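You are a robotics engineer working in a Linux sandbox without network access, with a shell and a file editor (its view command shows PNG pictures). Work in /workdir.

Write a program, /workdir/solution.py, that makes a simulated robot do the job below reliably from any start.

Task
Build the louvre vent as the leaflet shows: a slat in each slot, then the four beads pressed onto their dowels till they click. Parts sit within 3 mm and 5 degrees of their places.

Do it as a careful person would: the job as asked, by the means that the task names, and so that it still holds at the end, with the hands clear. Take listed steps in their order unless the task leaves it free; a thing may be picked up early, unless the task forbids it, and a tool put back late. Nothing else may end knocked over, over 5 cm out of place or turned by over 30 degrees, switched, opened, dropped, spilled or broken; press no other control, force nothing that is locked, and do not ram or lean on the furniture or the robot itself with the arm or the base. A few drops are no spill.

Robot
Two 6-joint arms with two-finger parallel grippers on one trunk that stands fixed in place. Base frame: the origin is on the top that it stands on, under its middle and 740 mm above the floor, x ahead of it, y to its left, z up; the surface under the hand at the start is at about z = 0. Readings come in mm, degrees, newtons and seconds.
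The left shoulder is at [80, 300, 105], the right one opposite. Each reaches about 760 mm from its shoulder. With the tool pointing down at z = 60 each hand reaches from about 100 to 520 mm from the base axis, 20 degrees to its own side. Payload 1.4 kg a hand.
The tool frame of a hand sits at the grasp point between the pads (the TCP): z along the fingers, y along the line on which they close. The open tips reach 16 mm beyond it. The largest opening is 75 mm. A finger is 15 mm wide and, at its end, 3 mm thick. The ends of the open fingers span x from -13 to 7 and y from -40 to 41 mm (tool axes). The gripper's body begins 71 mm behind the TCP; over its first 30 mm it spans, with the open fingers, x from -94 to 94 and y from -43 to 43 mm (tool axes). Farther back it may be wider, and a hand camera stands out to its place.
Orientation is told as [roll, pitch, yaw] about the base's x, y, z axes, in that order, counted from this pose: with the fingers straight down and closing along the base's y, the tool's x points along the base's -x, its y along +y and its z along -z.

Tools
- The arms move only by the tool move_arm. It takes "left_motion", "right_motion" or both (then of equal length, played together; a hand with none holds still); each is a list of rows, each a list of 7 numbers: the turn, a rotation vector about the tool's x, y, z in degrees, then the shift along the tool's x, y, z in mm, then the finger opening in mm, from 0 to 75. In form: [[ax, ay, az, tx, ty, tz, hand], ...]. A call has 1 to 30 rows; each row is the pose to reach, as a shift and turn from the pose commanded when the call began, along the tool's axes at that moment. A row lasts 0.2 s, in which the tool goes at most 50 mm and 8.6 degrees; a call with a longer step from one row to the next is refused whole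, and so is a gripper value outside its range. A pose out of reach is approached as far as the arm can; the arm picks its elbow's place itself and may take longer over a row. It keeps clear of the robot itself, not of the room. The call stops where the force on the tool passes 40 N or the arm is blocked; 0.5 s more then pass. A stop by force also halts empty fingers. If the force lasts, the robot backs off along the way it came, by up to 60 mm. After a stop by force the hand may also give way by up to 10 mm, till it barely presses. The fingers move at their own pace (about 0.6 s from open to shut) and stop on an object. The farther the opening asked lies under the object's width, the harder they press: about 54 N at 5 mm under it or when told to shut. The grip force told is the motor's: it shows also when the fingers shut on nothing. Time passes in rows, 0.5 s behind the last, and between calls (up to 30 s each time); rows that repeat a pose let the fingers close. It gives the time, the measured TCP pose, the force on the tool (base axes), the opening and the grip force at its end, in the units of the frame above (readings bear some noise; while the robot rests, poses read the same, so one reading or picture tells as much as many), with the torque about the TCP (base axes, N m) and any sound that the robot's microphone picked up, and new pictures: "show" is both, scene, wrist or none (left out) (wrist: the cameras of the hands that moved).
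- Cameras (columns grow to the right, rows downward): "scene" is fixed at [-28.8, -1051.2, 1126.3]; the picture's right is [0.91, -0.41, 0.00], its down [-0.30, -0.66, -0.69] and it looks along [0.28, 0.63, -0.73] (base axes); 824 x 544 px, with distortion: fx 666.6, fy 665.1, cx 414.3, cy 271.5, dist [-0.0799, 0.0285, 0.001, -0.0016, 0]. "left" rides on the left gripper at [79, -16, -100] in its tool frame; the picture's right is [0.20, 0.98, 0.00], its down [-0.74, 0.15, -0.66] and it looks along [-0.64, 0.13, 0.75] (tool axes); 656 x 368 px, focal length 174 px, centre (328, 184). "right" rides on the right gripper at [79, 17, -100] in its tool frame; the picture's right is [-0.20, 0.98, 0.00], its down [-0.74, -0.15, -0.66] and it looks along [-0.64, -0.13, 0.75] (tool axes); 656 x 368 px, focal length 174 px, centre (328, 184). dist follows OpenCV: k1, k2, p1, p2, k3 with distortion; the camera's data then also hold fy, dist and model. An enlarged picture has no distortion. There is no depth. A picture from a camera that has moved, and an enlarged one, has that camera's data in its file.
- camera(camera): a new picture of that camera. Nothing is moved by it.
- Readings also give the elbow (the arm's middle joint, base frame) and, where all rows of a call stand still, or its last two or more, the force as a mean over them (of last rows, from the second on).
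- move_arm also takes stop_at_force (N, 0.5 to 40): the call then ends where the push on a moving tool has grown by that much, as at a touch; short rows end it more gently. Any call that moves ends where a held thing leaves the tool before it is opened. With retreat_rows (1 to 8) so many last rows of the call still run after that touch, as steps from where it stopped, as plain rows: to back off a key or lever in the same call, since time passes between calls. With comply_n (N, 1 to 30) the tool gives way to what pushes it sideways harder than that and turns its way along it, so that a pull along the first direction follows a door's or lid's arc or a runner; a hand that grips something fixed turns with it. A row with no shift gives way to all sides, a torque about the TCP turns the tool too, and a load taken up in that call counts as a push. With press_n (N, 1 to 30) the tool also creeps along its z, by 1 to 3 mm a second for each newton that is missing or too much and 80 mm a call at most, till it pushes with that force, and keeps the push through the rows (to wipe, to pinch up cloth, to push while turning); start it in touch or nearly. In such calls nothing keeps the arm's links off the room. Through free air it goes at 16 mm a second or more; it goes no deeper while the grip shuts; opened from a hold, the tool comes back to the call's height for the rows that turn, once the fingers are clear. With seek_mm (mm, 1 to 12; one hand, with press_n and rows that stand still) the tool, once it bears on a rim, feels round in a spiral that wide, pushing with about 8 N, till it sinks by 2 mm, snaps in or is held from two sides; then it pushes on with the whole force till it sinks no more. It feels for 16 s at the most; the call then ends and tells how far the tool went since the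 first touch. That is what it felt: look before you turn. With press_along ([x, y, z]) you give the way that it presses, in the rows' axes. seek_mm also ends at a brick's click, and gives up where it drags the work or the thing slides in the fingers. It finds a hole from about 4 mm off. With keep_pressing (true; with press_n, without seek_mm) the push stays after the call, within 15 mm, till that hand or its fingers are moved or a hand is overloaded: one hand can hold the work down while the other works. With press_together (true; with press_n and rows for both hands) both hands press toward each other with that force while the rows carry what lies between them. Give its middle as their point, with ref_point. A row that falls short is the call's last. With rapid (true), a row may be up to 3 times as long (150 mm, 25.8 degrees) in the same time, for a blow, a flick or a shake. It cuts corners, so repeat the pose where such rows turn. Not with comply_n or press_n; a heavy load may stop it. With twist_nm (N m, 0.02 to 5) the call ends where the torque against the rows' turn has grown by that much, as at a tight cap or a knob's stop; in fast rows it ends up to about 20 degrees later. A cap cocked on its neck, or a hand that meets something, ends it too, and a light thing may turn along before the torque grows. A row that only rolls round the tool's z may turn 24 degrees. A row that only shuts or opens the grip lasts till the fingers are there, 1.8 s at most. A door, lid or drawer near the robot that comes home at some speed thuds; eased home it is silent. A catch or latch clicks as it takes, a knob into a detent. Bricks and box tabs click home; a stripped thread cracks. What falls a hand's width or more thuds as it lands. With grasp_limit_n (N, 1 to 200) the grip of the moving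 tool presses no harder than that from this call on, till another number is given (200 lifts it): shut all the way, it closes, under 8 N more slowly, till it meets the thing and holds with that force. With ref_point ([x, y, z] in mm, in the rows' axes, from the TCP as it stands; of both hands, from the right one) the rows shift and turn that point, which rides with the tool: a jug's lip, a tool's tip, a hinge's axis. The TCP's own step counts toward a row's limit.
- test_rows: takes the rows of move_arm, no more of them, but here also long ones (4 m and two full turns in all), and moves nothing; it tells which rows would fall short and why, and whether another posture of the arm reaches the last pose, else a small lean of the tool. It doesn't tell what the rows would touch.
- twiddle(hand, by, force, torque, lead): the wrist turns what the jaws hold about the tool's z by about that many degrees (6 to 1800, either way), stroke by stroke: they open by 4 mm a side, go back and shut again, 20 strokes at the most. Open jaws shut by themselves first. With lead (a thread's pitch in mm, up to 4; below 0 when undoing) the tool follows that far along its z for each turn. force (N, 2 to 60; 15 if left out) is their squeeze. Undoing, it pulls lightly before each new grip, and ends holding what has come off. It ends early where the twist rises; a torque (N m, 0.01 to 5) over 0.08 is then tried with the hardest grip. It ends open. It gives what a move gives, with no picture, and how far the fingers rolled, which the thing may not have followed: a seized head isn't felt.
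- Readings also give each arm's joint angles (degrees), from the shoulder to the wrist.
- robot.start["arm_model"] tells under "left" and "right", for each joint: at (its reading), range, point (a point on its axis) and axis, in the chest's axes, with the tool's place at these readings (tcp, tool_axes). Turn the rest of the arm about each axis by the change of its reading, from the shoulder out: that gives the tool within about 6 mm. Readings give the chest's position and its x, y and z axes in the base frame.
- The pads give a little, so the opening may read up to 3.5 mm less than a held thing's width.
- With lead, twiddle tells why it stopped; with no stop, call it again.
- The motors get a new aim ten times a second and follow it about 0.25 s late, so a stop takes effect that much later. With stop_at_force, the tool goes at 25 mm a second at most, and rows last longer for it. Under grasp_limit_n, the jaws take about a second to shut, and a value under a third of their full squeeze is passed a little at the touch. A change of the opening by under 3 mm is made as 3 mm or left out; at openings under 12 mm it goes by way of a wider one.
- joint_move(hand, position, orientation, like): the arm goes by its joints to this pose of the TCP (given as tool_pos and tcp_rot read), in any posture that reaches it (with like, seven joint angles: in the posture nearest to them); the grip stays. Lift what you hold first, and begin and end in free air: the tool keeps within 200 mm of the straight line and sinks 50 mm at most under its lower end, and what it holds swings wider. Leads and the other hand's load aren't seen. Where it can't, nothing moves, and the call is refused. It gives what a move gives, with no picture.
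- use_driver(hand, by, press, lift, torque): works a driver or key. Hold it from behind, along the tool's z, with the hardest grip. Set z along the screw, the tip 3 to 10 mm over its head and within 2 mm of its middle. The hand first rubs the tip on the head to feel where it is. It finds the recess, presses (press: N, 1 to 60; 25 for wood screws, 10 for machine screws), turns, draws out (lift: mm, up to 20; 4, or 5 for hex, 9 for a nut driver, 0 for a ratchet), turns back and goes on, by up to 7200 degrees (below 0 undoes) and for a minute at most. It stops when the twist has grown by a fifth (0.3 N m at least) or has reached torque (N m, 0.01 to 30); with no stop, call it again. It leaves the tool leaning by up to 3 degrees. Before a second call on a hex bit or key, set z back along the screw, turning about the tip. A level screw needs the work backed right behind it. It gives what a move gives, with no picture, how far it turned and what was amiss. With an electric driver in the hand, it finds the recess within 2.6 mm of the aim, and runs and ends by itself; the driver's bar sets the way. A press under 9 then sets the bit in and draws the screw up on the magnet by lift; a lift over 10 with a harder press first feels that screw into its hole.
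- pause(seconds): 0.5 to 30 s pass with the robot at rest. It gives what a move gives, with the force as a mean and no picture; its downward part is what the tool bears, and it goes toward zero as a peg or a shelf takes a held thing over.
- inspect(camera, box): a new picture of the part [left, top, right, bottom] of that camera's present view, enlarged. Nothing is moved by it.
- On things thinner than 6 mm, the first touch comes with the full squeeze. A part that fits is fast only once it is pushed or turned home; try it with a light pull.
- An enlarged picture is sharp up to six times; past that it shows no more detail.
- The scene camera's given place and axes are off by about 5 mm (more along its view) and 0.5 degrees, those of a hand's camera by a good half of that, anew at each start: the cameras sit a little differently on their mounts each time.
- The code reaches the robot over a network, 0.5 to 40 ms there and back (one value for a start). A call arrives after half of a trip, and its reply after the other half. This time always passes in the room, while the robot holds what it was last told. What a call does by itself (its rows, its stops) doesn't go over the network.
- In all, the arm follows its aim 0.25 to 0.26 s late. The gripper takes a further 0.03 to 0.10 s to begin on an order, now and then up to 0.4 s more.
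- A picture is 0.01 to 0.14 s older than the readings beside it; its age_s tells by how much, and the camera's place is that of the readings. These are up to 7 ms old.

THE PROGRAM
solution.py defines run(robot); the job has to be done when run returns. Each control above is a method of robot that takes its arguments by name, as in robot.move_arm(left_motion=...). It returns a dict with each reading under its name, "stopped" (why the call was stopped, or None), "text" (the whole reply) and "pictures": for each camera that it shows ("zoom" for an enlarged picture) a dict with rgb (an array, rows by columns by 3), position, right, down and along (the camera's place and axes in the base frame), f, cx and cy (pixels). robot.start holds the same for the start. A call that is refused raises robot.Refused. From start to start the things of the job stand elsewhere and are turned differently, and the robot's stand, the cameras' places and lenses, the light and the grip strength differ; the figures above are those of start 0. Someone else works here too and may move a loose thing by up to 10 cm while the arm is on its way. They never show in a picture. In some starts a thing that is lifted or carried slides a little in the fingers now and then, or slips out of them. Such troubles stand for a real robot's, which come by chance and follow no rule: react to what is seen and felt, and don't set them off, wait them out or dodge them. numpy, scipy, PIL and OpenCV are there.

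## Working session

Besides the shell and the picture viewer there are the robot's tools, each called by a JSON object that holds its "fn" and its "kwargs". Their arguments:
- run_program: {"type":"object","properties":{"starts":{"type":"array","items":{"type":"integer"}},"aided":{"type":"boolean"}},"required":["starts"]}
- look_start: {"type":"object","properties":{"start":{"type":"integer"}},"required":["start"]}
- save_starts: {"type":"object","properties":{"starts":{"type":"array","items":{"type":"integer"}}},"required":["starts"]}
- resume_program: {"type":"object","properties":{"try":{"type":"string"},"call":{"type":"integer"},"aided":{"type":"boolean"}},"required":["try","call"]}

Start 0 reads:
time_s: 0.0
left_tool_pos: [399.3, 296.9, 130.6]
left_tcp_rot: [-0.4, -0.3, 0.5]
left_wrist_force: [-0.7, -0.7, -0.4]
left_ft_torque: [-0.03, -0.01, 0.01]
left_opening: 74.9
left_grasp_force: 0.0
left_joint angles: [0.3, 24.9, 0.0, 72.8, 81.9, 89.6, 0.7]
left_elbow: [191.0, 298.9, 345.2]
right_tool_pos: [200.8, -518.1, 130.7]
right_tcp_rot: [0.2, 0.6, -0.4]
right_wrist_force: [-0.7, -1.2, -0.1]
right_ft_torque: [-0.01, 0.0, 0.01]
right_opening: 74.9
right_grasp_force: 0.0
right_joint angles: [-49.6, 3.5, 0.0, 99.8, 77.2, 90.3, -49.1]
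right_elbow: [82.9, -327.0, 369.0]
chest position: [-0.2, -0.1, 105.1]
chest axes: [[1.0, 0.0, 0.0], [0.0, 1.0, 0.0], [0.0, 0.0, 1.0]]
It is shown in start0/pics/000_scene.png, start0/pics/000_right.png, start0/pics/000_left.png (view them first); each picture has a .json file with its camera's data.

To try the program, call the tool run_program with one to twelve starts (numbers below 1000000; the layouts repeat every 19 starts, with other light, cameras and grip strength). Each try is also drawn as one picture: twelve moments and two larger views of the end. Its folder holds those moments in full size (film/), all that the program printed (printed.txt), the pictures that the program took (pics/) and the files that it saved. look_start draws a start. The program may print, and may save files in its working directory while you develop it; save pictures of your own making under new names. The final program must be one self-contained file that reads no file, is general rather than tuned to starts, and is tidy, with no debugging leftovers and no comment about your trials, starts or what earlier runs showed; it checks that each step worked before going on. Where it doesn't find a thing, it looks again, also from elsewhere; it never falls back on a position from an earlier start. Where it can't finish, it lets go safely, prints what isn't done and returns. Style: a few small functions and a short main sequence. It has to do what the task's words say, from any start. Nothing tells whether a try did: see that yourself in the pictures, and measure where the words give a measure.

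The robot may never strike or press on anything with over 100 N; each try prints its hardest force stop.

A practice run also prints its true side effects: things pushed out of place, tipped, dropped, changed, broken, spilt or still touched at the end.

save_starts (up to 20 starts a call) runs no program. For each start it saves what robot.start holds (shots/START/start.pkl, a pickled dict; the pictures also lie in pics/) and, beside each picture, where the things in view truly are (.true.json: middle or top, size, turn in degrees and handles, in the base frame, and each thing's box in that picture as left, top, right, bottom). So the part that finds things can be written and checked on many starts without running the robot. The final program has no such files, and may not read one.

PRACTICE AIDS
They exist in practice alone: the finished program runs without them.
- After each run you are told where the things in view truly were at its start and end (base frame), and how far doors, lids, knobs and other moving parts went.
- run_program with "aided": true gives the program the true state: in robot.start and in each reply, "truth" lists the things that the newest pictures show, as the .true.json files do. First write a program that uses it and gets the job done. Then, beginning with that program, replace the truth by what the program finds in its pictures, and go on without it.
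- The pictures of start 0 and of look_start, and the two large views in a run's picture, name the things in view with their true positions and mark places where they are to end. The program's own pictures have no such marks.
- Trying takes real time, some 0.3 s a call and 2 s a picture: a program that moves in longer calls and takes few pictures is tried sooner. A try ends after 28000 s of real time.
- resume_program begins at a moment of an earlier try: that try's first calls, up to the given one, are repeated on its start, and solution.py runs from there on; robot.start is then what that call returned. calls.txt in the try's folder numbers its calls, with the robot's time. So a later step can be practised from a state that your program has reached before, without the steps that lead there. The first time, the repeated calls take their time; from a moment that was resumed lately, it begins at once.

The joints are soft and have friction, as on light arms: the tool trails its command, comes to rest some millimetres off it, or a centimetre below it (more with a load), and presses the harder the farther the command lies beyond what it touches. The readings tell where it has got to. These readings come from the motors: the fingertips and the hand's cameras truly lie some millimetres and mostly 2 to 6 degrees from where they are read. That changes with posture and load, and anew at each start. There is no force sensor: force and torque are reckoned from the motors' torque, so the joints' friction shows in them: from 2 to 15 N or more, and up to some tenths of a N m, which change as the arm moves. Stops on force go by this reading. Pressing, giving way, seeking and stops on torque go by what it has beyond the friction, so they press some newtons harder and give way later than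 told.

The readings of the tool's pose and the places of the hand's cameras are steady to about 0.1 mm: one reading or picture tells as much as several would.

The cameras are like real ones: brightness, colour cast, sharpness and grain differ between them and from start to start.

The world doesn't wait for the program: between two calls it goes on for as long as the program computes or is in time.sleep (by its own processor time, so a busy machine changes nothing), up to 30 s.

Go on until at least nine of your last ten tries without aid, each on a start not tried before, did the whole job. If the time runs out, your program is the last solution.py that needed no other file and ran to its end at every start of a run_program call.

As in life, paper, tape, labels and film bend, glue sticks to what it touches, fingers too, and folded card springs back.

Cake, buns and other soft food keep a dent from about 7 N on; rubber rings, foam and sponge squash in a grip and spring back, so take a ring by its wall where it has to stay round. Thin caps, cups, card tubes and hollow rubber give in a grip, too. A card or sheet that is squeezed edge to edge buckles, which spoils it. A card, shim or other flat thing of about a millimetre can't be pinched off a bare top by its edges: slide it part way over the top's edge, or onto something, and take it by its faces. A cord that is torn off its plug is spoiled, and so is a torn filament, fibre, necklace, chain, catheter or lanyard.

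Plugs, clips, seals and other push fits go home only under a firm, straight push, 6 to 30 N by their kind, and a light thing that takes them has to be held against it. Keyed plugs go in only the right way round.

```bash
cd /workdir; ls -laR . | head -50; cat start0/pics/*.json; nproc; free -g; python3 -V; pip list 2>/dev/null
```

```text
.:
total 16
drwxr-xr-x  4 agent agent 4096 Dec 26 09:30 .
drwxr-xr-x 22 root  root  4096 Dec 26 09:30 ..
drwxr-xr-x  2 agent agent 4096 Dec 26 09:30 pics
drwxr-xr-x  3 agent agent 4096 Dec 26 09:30 start0

./pics:
total 8
drwxr-xr-x 2 agent agent 4096 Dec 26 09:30 .
drwxr-xr-x 4 agent agent 4096 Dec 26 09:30 ..

./start0:
total 12
drwxr-xr-x 3 agent agent 4096 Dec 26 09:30 .
drwxr-xr-x 4 agent agent 4096 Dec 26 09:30 ..
drwxr-xr-x 2 agent agent 4096 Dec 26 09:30 pics

./start0/pics:
total 1424
drwxr-xr-x 2 agent agent   4096 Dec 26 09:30 .
drwxr-xr-x 3 agent agent   4096 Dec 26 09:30 ..
-rw-r--r-- 1 agent agent    196 Jan  1  1970 000_left.json
-rw-r--r-- 1 agent agent 390010 Jan  1  1970 000_left.png
-rw-r--r-- 1 agent agent    196 Jan  1  1970 000_right.json
-rw-r--r-- 1 agent agent 321655 Jan  1  1970 000_right.png
-rw-r--r-- 1 agent agent    273 Jan  1  1970 000_scene.json
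-rw-r--r-- 1 agent agent 720423 Jan  1  1970 000_scene.png
{"position": [319.8, 280.3, 229.9], "right": [-0.2104, 0.9776, -0.0065], "down": [0.7341, 0.1623, 0.6593], "along": [0.6456, 0.1339, -0.7518], "f": 173.5, "cx": 328.0, "cy": 184.0, "age_s": 0.066}{"position": [123.5, -500.9, 231.9], "right": [0.2107, 0.9775, 0.0011], "down": [0.744, -0.1611, 0.6484], "along": [0.6341, -0.1358, -0.7613], "f": 173.5, "cx": 328.0, "cy": 184.0, "age_s": 0.085}{"position": [-28.8, -1051.2, 1126.3], "right": [0.9108, -0.4129, 0.0], "down": [-0.2998, -0.6612, -0.6877], "along": [0.284, 0.6264, -0.726], "f": 666.6, "cx": 414.3, "cy": 271.5, "fy": 665.1, "dist": [-0.0799, 0.0285, 0.001, -0.0016, 0], "model": "radial", "age_s": 0.09}2
               total        used        free      shared  buff/cache   available
Mem:               3           0           3           0           0           3
Swap:              0           0           0
Python 3.13.15
```

View /workdir/start0/pics/000_scene.png

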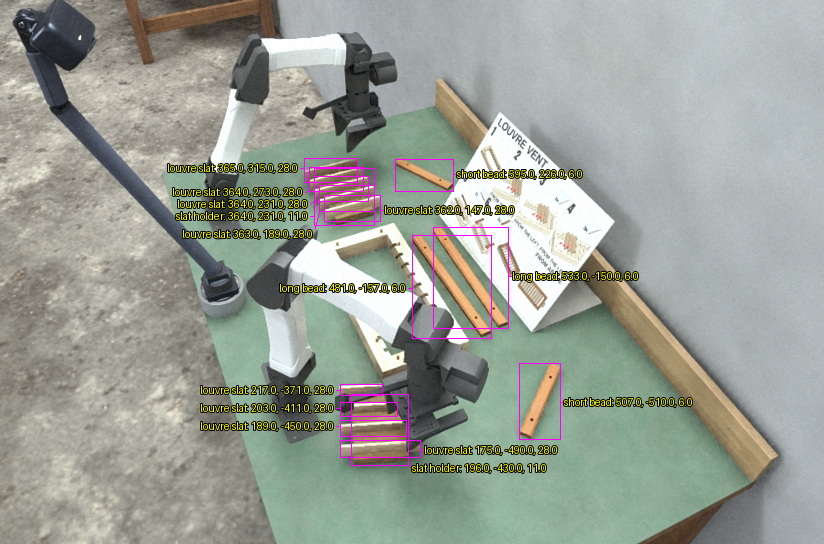

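View /workdir/start0/pics/000_left.png

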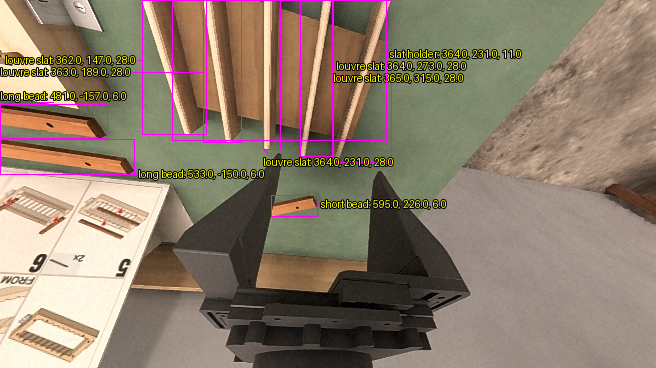

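View /workdir/start0/pics/000_right.png

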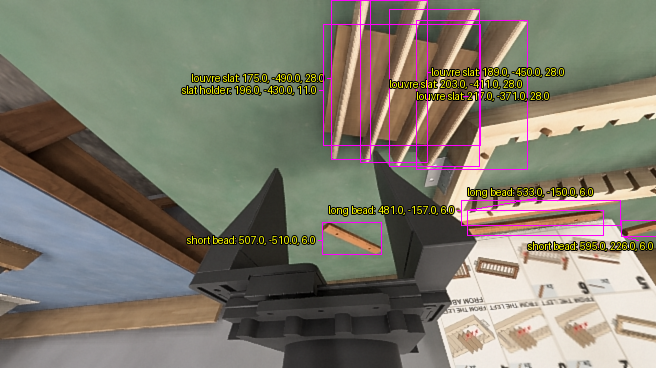

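{"fn": "save_starts", "kwargs": {"starts": [0,1,2,3,4,5,6,7,8,9,10,11,12,13,14,15,16,17,18]}}

```text
shots/0: start.pkl, pics/000_scene.true.json, pics/000_right.true.json, pics/000_left.true.json
shots/1: start.pkl, pics/000_scene.true.json, pics/000_right.true.json, pics/000_left.true.json
shots/2: start.pkl, pics/000_scene.true.json, pics/000_right.true.json, pics/000_left.true.json
shots/3: start.pkl, pics/000_scene.true.json, pics/000_right.true.json, pics/000_left.true.json
shots/4: start.pkl, pics/000_scene.true.json, pics/000_right.true.json, pics/000_left.true.json
shots/5: start.pkl, pics/000_scene.true.json, pics/000_right.true.json, pics/000_left.true.json
shots/6: start.pkl, pics/000_scene.true.json, pics/000_right.true.json, pics/000_left.true.json
shots/7: start.pkl, pics/000_scene.true.json, pics/000_right.true.json, pics/000_left.true.json
shots/8: start.pkl, pics/000_scene.true.json, pics/000_right.true.json, pics/000_left.true.json
shots/9: start.pkl, pics/000_scene.true.json, pics/000_right.true.json, pics/000_left.true.json
shots/10: start.pkl, pics/000_scene.true.json, pics/000_right.true.json, pics/000_left.true.json
shots/11: start.pkl, pics/000_scene.true.json, pics/000_right.true.json, pics/000_left.true.json
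shots/12: start.pkl, pics/000_scene.true.json, pics/000_right.true.json, pics/000_left.true.json
shots/13: start.pkl, pics/000_scene.true.json, pics/000_right.true.json, pics/000_left.true.json
shots/14: start.pkl, pics/000_scene.true.json, pics/000_right.true.json, pics/000_left.true.json
shots/15: start.pkl, pics/000_scene.true.json, pics/000_right.true.json, pics/000_left.true.json
shots/16: start.pkl, pics/000_scene.true.json, pics/000_right.true.json, pics/000_left.true.json
shots/17: start.pkl, pics/000_scene.true.json, pics/000_right.true.json, pics/000_left.true.json
shots/18: start.pkl, pics/000_scene.true.json, pics/000_right.true.json, pics/000_left.true.json
```

```bash
cd /workdir; ls -R shots | head -30; ls pics | head; python3 -c "
import numpy, scipy, cv2, PIL; print(numpy.__version__, scipy.__version__, cv2.__version__, PIL.__version__)"; which gcc g++ cc
```

```text
shots:
0
1
10
11
12
13
14
15
16
17
18
2
3
4
5
6
7
8
9

shots/0:
pics
start.pkl

shots/0/pics:
000_left.json
000_left.png
000_left.true.json
000_right.json
2.3.5 1.16.1 4.12.0 12.3.0which: no gcc in (/usr/local/sbin:/usr/local/bin:/usr/sbin:/usr/bin:/sbin:/bin)
which: no g++ in (/usr/local/sbin:/usr/local/bin:/usr/sbin:/usr/bin:/sbin:/bin)
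which: no cc in (/usr/local/sbin:/usr/local/bin:/usr/sbin:/usr/bin:/sbin:/bin)
```

```bash
cd /workdir; cat shots/0/pics/000_scene.true.json; echo; cat shots/0/pics/000_right.true.json; echo; python3 -c "
import pickle
s=pickle.load(open('shots/0/start.pkl','rb'))
for k,v in s.items():
    if k=='pictures':
        for c,p in v.items(): print(c,{a:(b if a!='rgb' else b.shape) for a,b in p.items()})
    else: print(k,':',v)
"
```

```text
{"time_s": 0.0, "things": [{"name": "louvre slat", "centre": [365.0, 315.0, 28.0], "size": [6.0, 145.0, 36.0], "yaw": -91.0, "tilt": 0, "foot_top_z": [10.0, 46.0], "box": [304, 158, 357, 182]}, {"name": "louvre slat", "centre": [364.0, 273.0, 28.0], "size": [6.0, 145.0, 36.0], "yaw": -91.0, "tilt": 0, "foot_top_z": [10.0, 46.0], "box": [309, 167, 363, 191]}, {"name": "louvre slat", "centre": [364.0, 231.0, 28.0], "size": [6.0, 145.0, 36.0], "yaw": -91.0, "tilt": 0, "foot_top_z": [10.0, 46.0], "box": [314, 176, 368, 201]}, {"name": "louvre slat", "centre": [363.0, 189.0, 28.0], "size": [6.0, 145.0, 36.0], "yaw": -91.0, "tilt": 0, "foot_top_z": [10.0, 46.0], "box": [319, 185, 374, 211]}, {"name": "louvre slat", "centre": [362.0, 147.0, 28.0], "size": [6.0, 145.0, 36.0], "yaw": -91.0, "tilt": 0, "foot_top_z": [10.0, 46.0], "box": [324, 195, 380, 221]}, {"name": "louvre slat", "centre": [217.0, -371.0, 28.0], "size": [6.0, 145.0, 36.0], "yaw": -110.0, "tilt": 0, "foot_top_z": [10.0, 46.0], "box": [340, 384, 382, 395]}, {"name": "louvre slat", "centre": [203.0, -411.0, 28.0], "size": [6.0, 145.0, 36.0], "yaw": -110.0, "tilt": 0, "foot_top_z": [10.0, 46.0], "box": [340, 402, 397, 416]}, {"name": "louvre slat", "centre": [189.0, -450.0, 28.0], "size": [6.0, 145.0, 36.0], "yaw": -110.0, "tilt": 0, "foot_top_z": [10.0, 46.0], "box": [340, 420, 406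, 436]}, {"name": "louvre slat", "centre": [175.0, -490.0, 28.0], "size": [6.0, 145.0, 36.0], "yaw": -110.0, "tilt": 0, "foot_top_z": [10.0, 46.0], "box": [340, 440, 420, 457]}, {"name": "long bead", "centre": [481.0, -157.0, 6.0], "size": [329.0, 24.0, 12.0], "yaw": -88.0, "tilt": 0, "foot_top_z": [0.0, 12.0], "box": [412, 235, 491, 338]}, {"name": "short bead", "centre": [595.0, 226.0, 6.0], "size": [24.0, 177.0, 12.0], "yaw": 28.0, "tilt": 0, "foot_top_z": [0.0, 12.0], "box": [395, 159, 453, 191]}, {"name": "long bead", "centre": [533.0, -150.0, 6.0], "size": [329.0, 24.0, 12.0], "yaw": -90.0, "tilt": 0, "foot_top_z": [0.0, 12.0], "box": [433, 227, 508, 328]}, {"name": "short bead", "centre": [507.0, -510.0, 6.0], "size": [24.0, 177.0, 12.0], "yaw": -51.0, "tilt": 0, "foot_top_z": [0.0, 12.0], "box": [519, 363, 560, 439]}, {"name": "slat holder", "centre": [364.0, 231.0, 11.0], "size": [200.0, 100.0, 22.0], "yaw": -91.0, "tilt": 0, "foot_top_z": [0.0, 22.0], "box": [314, 168, 374, 225]}, {"name": "slat holder", "centre": [196.0, -430.0, 11.0], "size": [158.0, 100.0, 22.0], "yaw": -110.0, "tilt": 0, "foot_top_z": [0.0, 22.0], "box": [351, 394, 408, 465]}]}
{"time_s": 0.0, "things": [{"name": "louvre slat", "centre": [365.0, 315.0, 28.0], "size": [6.0, 145.0, 36.0], "yaw": -91.0, "tilt": 0, "foot_top_z": [10.0, 46.0]}, {"name": "louvre slat", "centre": [364.0, 273.0, 28.0], "size": [6.0, 145.0, 36.0], "yaw": -91.0, "tilt": 0, "foot_top_z": [10.0, 46.0]}, {"name": "louvre slat", "centre": [364.0, 231.0, 28.0], "size": [6.0, 145.0, 36.0], "yaw": -91.0, "tilt": 0, "foot_top_z": [10.0, 46.0]}, {"name": "louvre slat", "centre": [363.0, 189.0, 28.0], "size": [6.0, 145.0, 36.0], "yaw": -91.0, "tilt": 0, "foot_top_z": [10.0, 46.0]}, {"name": "louvre slat", "centre": [362.0, 147.0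, 28.0], "size": [6.0, 145.0, 36.0], "yaw": -91.0, "tilt": 0, "foot_top_z": [10.0, 46.0]}, {"name": "louvre slat", "centre": [217.0, -371.0, 28.0], "size": [6.0, 145.0, 36.0], "yaw": -110.0, "tilt": 0, "foot_top_z": [10.0, 46.0], "box": [416, 20, 527, 169]}, {"name": "louvre slat", "centre": [203.0, -411.0, 28.0], "size": [6.0, 145.0, 36.0], "yaw": -110.0, "tilt": 0, "foot_top_z": [10.0, 46.0], "box": [389, 9, 479, 166]}, {"name": "louvre slat", "centre": [189.0, -450.0, 28.0], "size": [6.0, 145.0, 36.0], "yaw": -110.0, "tilt": 0, "foot_top_z": [10.0, 46.0], "box": [360, 0, 427, 162]}, {"name": "louvre slat", "centre": [175.0, -490.0, 28.0], "size": [6.0, 145.0, 36.0], "yaw": -110.0, "tilt": 0, "foot_top_z": [10.0, 46.0], "box": [331, 0, 370, 159]}, {"name": "long bead", "centre": [481.0, -157.0, 6.0], "size": [329.0, 24.0, 12.0], "yaw": -88.0, "tilt": 0, "foot_top_z": [0.0, 12.0], "box": [461, 200, 620, 225]}, {"name": "short bead", "centre": [595.0, 226.0, 6.0], "size": [24.0, 177.0, 12.0], "yaw": 28.0, "tilt": 0, "foot_top_z": [0.0, 12.0], "box": [621, 220, 656, 236]}, {"name": "long bead", "centre": [533.0, -150.0, 6.0], "size": [329.0, 24.0, 12.0], "yaw": -90.0, "tilt": 0, "foot_top_z": [0.0, 12.0], "box": [467, 210, 603, 235]}, {"name": "short bead", "centre": [507.0, -510.0, 6.0], "size": [24.0, 177.0, 12.0], "yaw": -51.0, "tilt": 0, "foot_top_z": [0.0, 12.0], "box": [322, 222, 381, 254]}, {"name": "slat holder", "centre": [364.0, 231.0, 11.0], "size": [200.0, 100.0, 22.0], "yaw": -91.0, "tilt": 0, "foot_top_z": [0.0, 22.0]}, {"name": "slat holder", "centre": [196.0, -430.0, 11.0], "size": [158.0, 100.0, 22.0], "yaw": -110.0, "tilt": 0, "foot_top_z": [0.0, 22.0], "box": [323, 24, 480, 145]}]}
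stopped : None
text : time_s: 0.0
left_tool_pos: [399.3, 296.9, 130.6]
left_tcp_rot: [-0.4, -0.3, 0.5]
left_wrist_force: [-0.7, -0.7, -0.4]
left_ft_torque: [-0.03, -0.01, 0.01]
left_opening: 74.9
left_grasp_force: 0.0
left_joint angles: [0.3, 24.9, 0.0, 72.8, 81.9, 89.6, 0.7]
left_elbow: [191.0, 298.9, 345.2]
right_tool_pos: [200.8, -518.1, 130.7]
right_tcp_rot: [0.2, 0.6, -0.4]
right_wrist_force: [-0.7, -1.2, -0.1]
right_ft_torque: [-0.01, 0.0, 0.01]
right_opening: 74.9
right_grasp_force: 0.0
right_joint angles: [-49.6, 3.5, 0.0, 99.8, 77.2, 90.3, -49.1]
right_elbow: [82.9, -327.0, 369.0]
chest position: [-0.2, -0.1, 105.1]
chest axes: [[1.0, 0.0, 0.0], [0.0, 1.0, 0.0], [0.0, 0.0, 1.0]]
time_s : 0.0
left_tool_pos : [399.3, 296.9, 130.6]
left_tcp_rot : [-0.4, -0.3, 0.5]
left_wrist_force : [-0.7, -0.7, -0.4]
left_ft_torque : [-0.03, -0.01, 0.01]
left_opening : 74.9
left_grasp_force : 0.0
left_joint angles : [0.3, 24.9, 0.0, 72.8, 81.9, 89.6, 0.7]
left_elbow : [191.0, 298.9, 345.2]
right_tool_pos : [200.8, -518.1, 130.7]
right_tcp_rot : [0.2, 0.6, -0.4]
right_wrist_force : [-0.7, -1.2, -0.1]
right_ft_torque : [-0.01, 0.0, 0.01]
right_opening : 74.9
right_grasp_force : 0.0
right_joint angles : [-49.6, 3.5, 0.0, 99.8, 77.2, 90.3, -49.1]
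right_elbow : [82.9, -327.0, 369.0]
chest position : [-0.2, -0.1, 105.1]
chest axes : [[1.0, 0.0, 0.0], [0.0, 1.0, 0.0], [0.0, 0.0, 1.0]]
scene {'position': array([  -28.8, -1051.2,  1126.3]), 'right': array([ 0.9108, -0.4129,  0.    ]), 'down': array([-0.2998, -0.6612, -0.6877]), 'along': array([ 0.284 ,  0.6264, -0.726 ]), 'f': 666.6, 'cx': 414.3, 'cy': 271.5, 'fy': 665.1, 'dist': array([-0.0799,  0.0285,  0.001 , -0.0016,  0.    ]), 'model': 'radial', 'age_s': 0.09, 'rgb': (544, 824, 3)}
right {'position': array([ 123.5, -500.9,  231.9]), 'right': array([0.2107, 0.9775, 0.0011]), 'down': array([ 0.744 , -0.1611,  0.6484]), 'along': array([ 0.6341, -0.1358, -0.7613]), 'f': 173.5, 'cx': 328.0, 'cy': 184.0, 'age_s': 0.085, 'rgb': (368, 656, 3)}
left {'position': array([319.8, 280.3, 229.9]), 'right': array([-0.2104,  0.9776, -0.0065]), 'down': array([0.7341, 0.1623, 0.6593]), 'along': array([ 0.6456,  0.1339, -0.7518]), 'f': 173.5, 'cx': 328.0, 'cy': 184.0, 'age_s': 0.066, 'rgb': (368, 656, 3)}
arm_model : {'left': {'at': [0.25, 24.89, 0.0, 72.85, 81.94, 89.65, 0.72], 'range': [[-148.0, 173.0], [-88.0, 118.0], [0.0, 0.0], [2.0, 175.0], [-88.0, 88.0], [2.0, 178.0], [-118.0, 118.0]], 'point': [[60.0, 300.0, -40.9], [80.0, 299.9, 0.0], [80.0, 299.9, 0.0], [191.1, 299.4, 239.5], [441.9, 298.3, 266.0], [481.9, 298.1, 192.2], [442.6, 298.1, 156.7]], 'axis': [[0.0, 0.0, -1.0], [0.0044, 1.0, 0.0], [0.0, 0.0, 0.0], [0.0044, 1.0, 0.0], [0.0044, 1.0, 0.0], [1.0, -0.0044, 0.0057], [-0.0057, 0.0062, 1.0]], 'slides': [False, False, False, False, False, False, False], 'tcp': [399.3, 296.9, 25.5], 'tool_axes': [[-1.0, -0.0082, -0.0056], [-0.0081, 0.9999, -0.0062], [0.0057, -0.0062, -1.0]]}, 'right': {'at': [-49.55, 3.47, 0.0, 99.83, 77.18, 90.33, -49.12], 'range': [[-148.0, 173.0], [-88.0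, 118.0], [0.0, 0.0], [2.0, 175.0], [-88.0, 88.0], [2.0, 178.0], [-118.0, 118.0]], 'point': [[60.0, -300.0, -40.9], [73.0, -315.2, 0.0], [73.0, -315.2, 0.0], [83.4, -327.4, 263.6], [247.0, -519.3, 265.6], [272.2, -548.9, 191.2], [246.2, -518.7, 156.3]], 'axis': [[0.0, 0.0, 1.0], [0.761, 0.6488, 0.0], [0.0, 0.0, 0.0], [0.761, 0.6488, 0.0], [0.761, 0.6488, 0.0], [-0.6488, 0.761, 0.0085], [-0.0099, 0.0027, -0.9999]], 'slides': [False, False, False, False, False, False, False], 'tcp': [200.9, -518.1, 25.7], 'tool_axes': [[-0.9999, 0.0075, 0.0099], [0.0076, 1.0, 0.0027], [-0.0099, 0.0027, -0.9999]]}}
```

```bash
cd /workdir; mkdir -p v; python3 -c "
import cv2, numpy as np
for g in range(5):
    ims=[cv2.imread(f'shots/{i}/pics/000_scene.png') for i in range(g*4,min(19,g*4+4))]
    print([i.shape for i in ims])
    while len(ims)<4: ims.append(ims[0]*0)
    ims=[cv2.resize(i,(824,544)) for i in ims]
    cv2.imwrite(f'v/m{g}.png',np.vstack([np.hstack(ims[:2]),np.hstack(ims[2:])]))
"
```

```text
[(544, 824, 3), (544, 824, 3), (544, 824, 3), (544, 824, 3)]
[(544, 824, 3), (544, 824, 3), (544, 824, 3), (544, 824, 3)]
[(544, 824, 3), (544, 824, 3), (544, 824, 3), (544, 824, 3)]
[(544, 824, 3), (544, 824, 3), (544, 824, 3), (544, 824, 3)]
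[(544, 824, 3), (544, 824, 3), (544, 824, 3)]
```

View /workdir/v/m0.png

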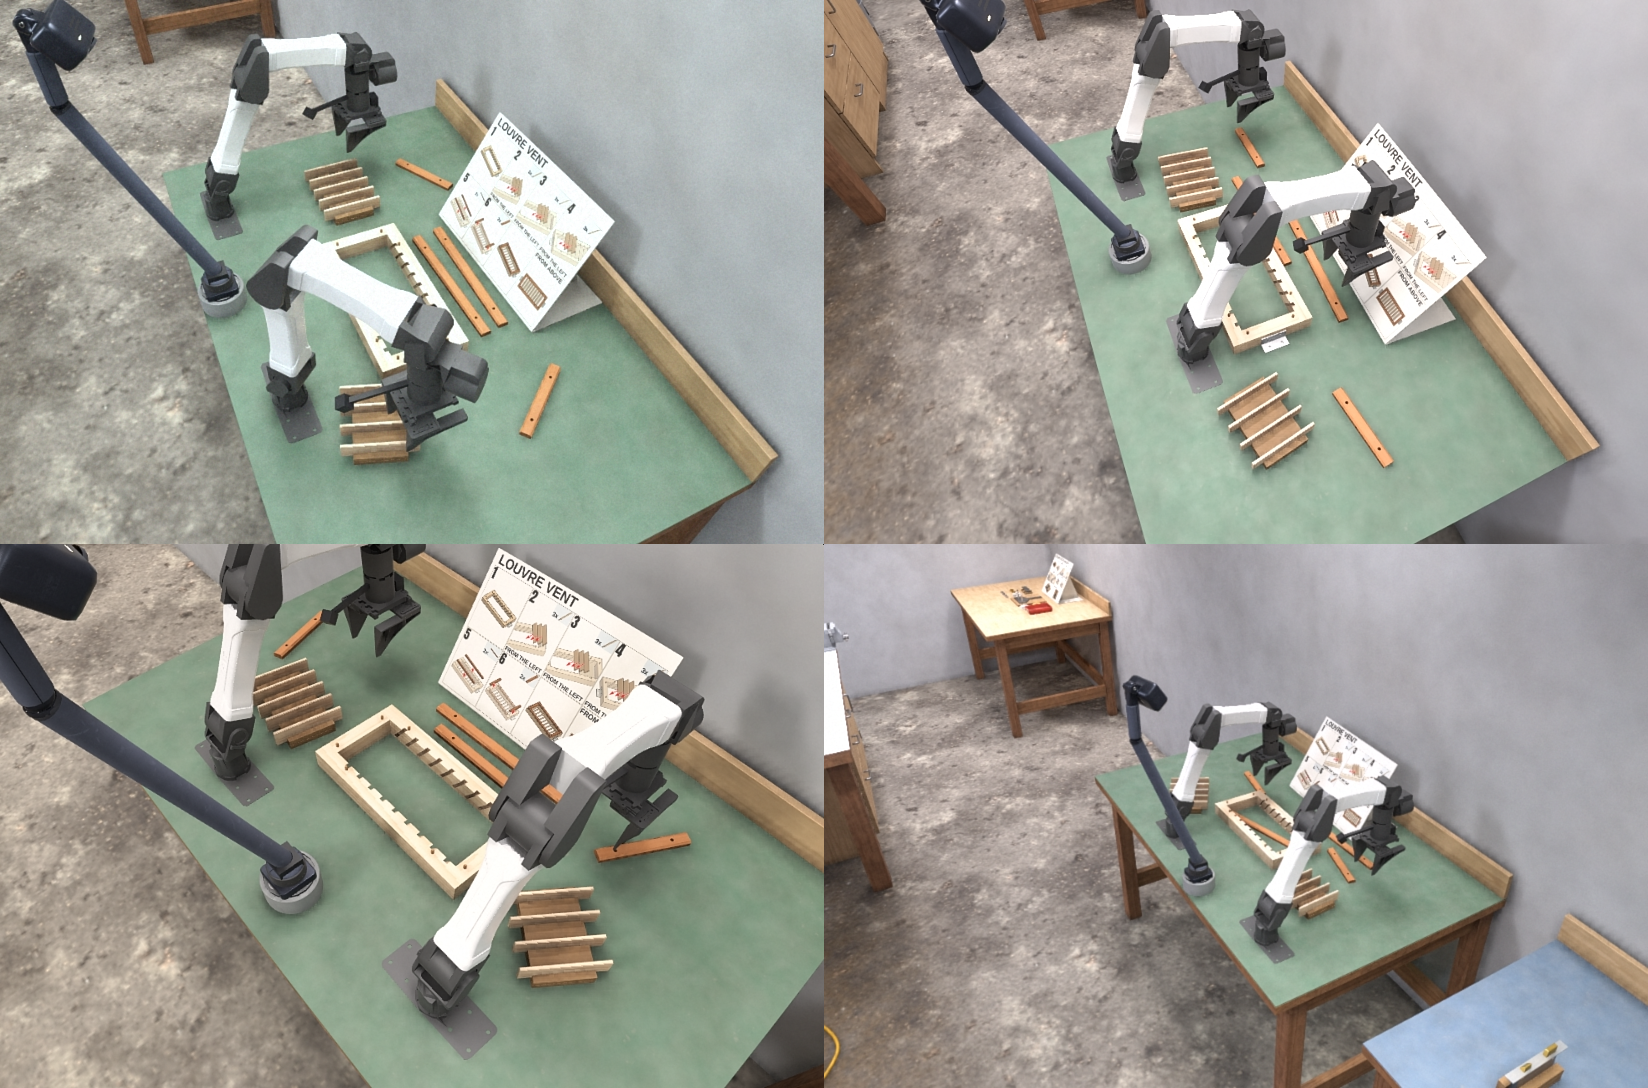

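View /workdir/v/m1.png

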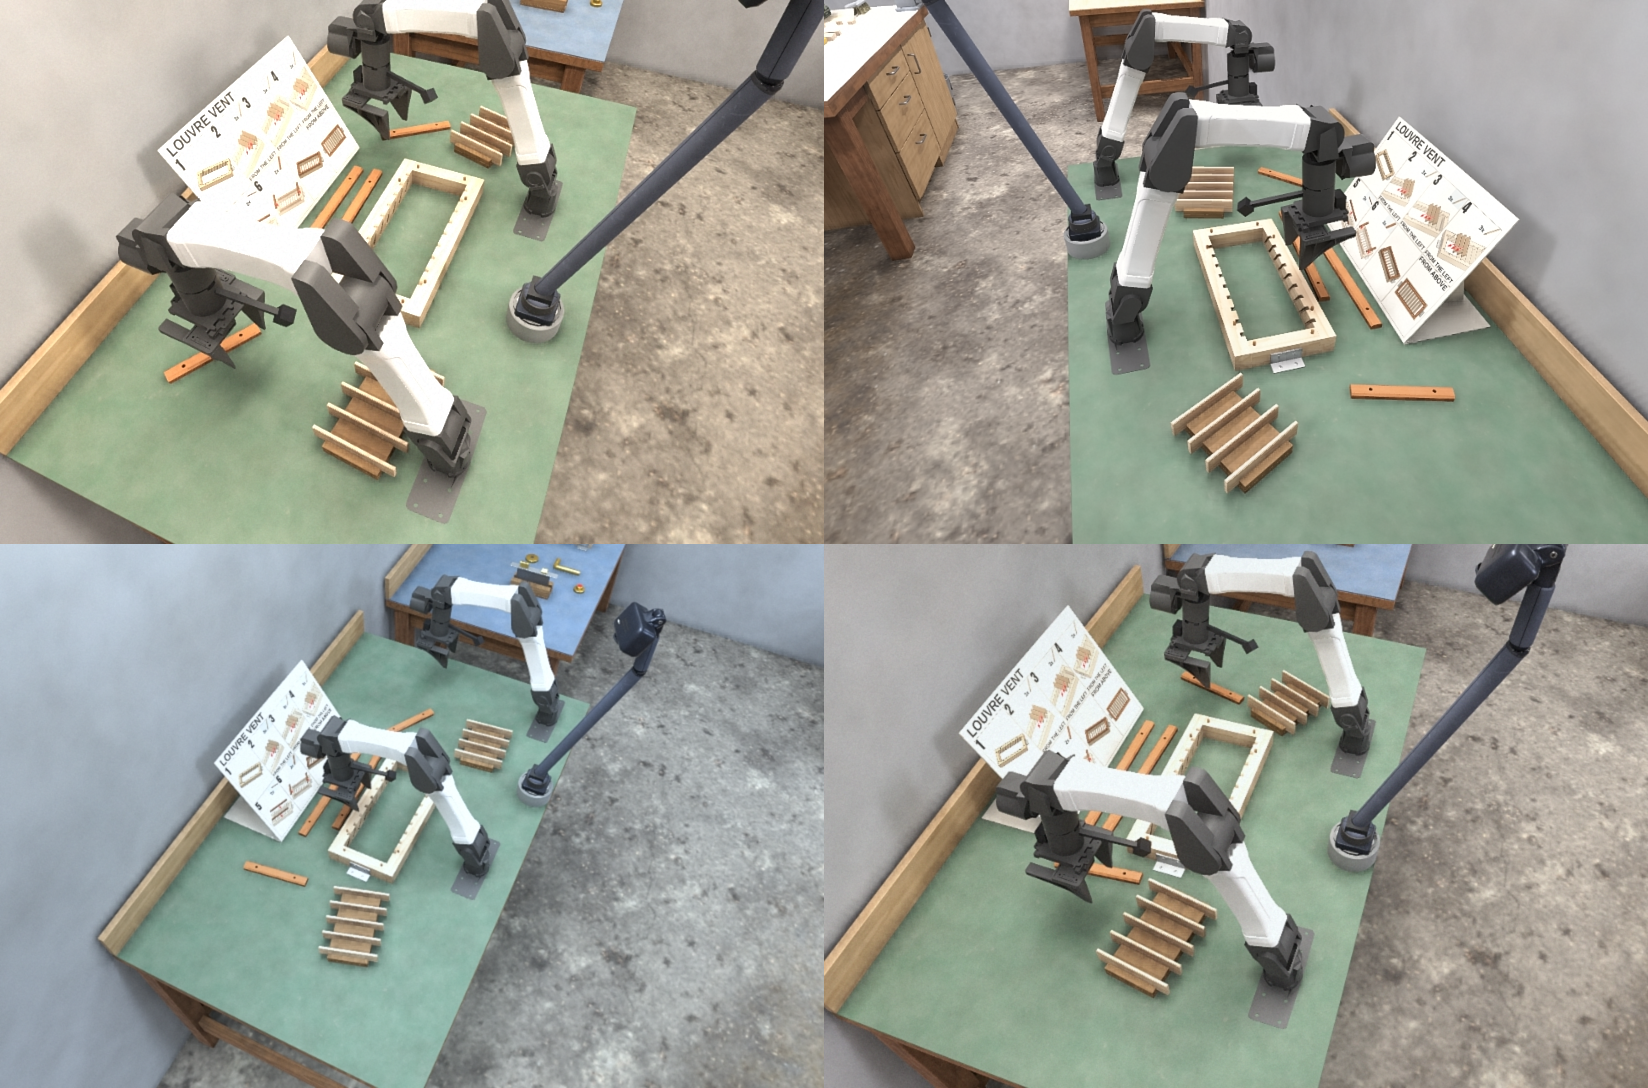

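```bash
cd /workdir; cat > dump.py <<'E'
import json,pickle,numpy as np
for i in range(19):
    s=pickle.load(open(f'shots/{i}/start.pkl','rb'))
    th={}
    for c in ['scene','left','right']:
        for t in json.load(open(f'shots/{i}/pics/000_{c}.true.json'))['things']:
            th[(t['name'],tuple(t['centre']))]=t
    sc=s['scene']
    print('==',i,'cam',sc['position'],round(sc['f']),sc['rgb'].shape,'L',s['left_tool_pos'],'R',s['right_tool_pos'],'fl',s['left']['f'],s['right']['f'], 'dist' in s['left'])
    n=0
    for k,t in sorted(th.items()):
        if 'louvre slat'==t['name']: n+=1; sz=t['size']; continue
        print('   ',t['name'],t['centre'],t['size'],t['yaw'],t['tilt'], {a:b for a,b in t.items() if a not in('name','centre','size','yaw','tilt','box','foot_top_z')} or '')
    print('    slats',n,sz)
E
python3 dump.py
```

```text
Traceback (most recent call last):
  File "/workdir/dump.py", line 8, in <module>
    sc=s['scene']
       ~^^^^^^^^^
KeyError: 'scene'
```

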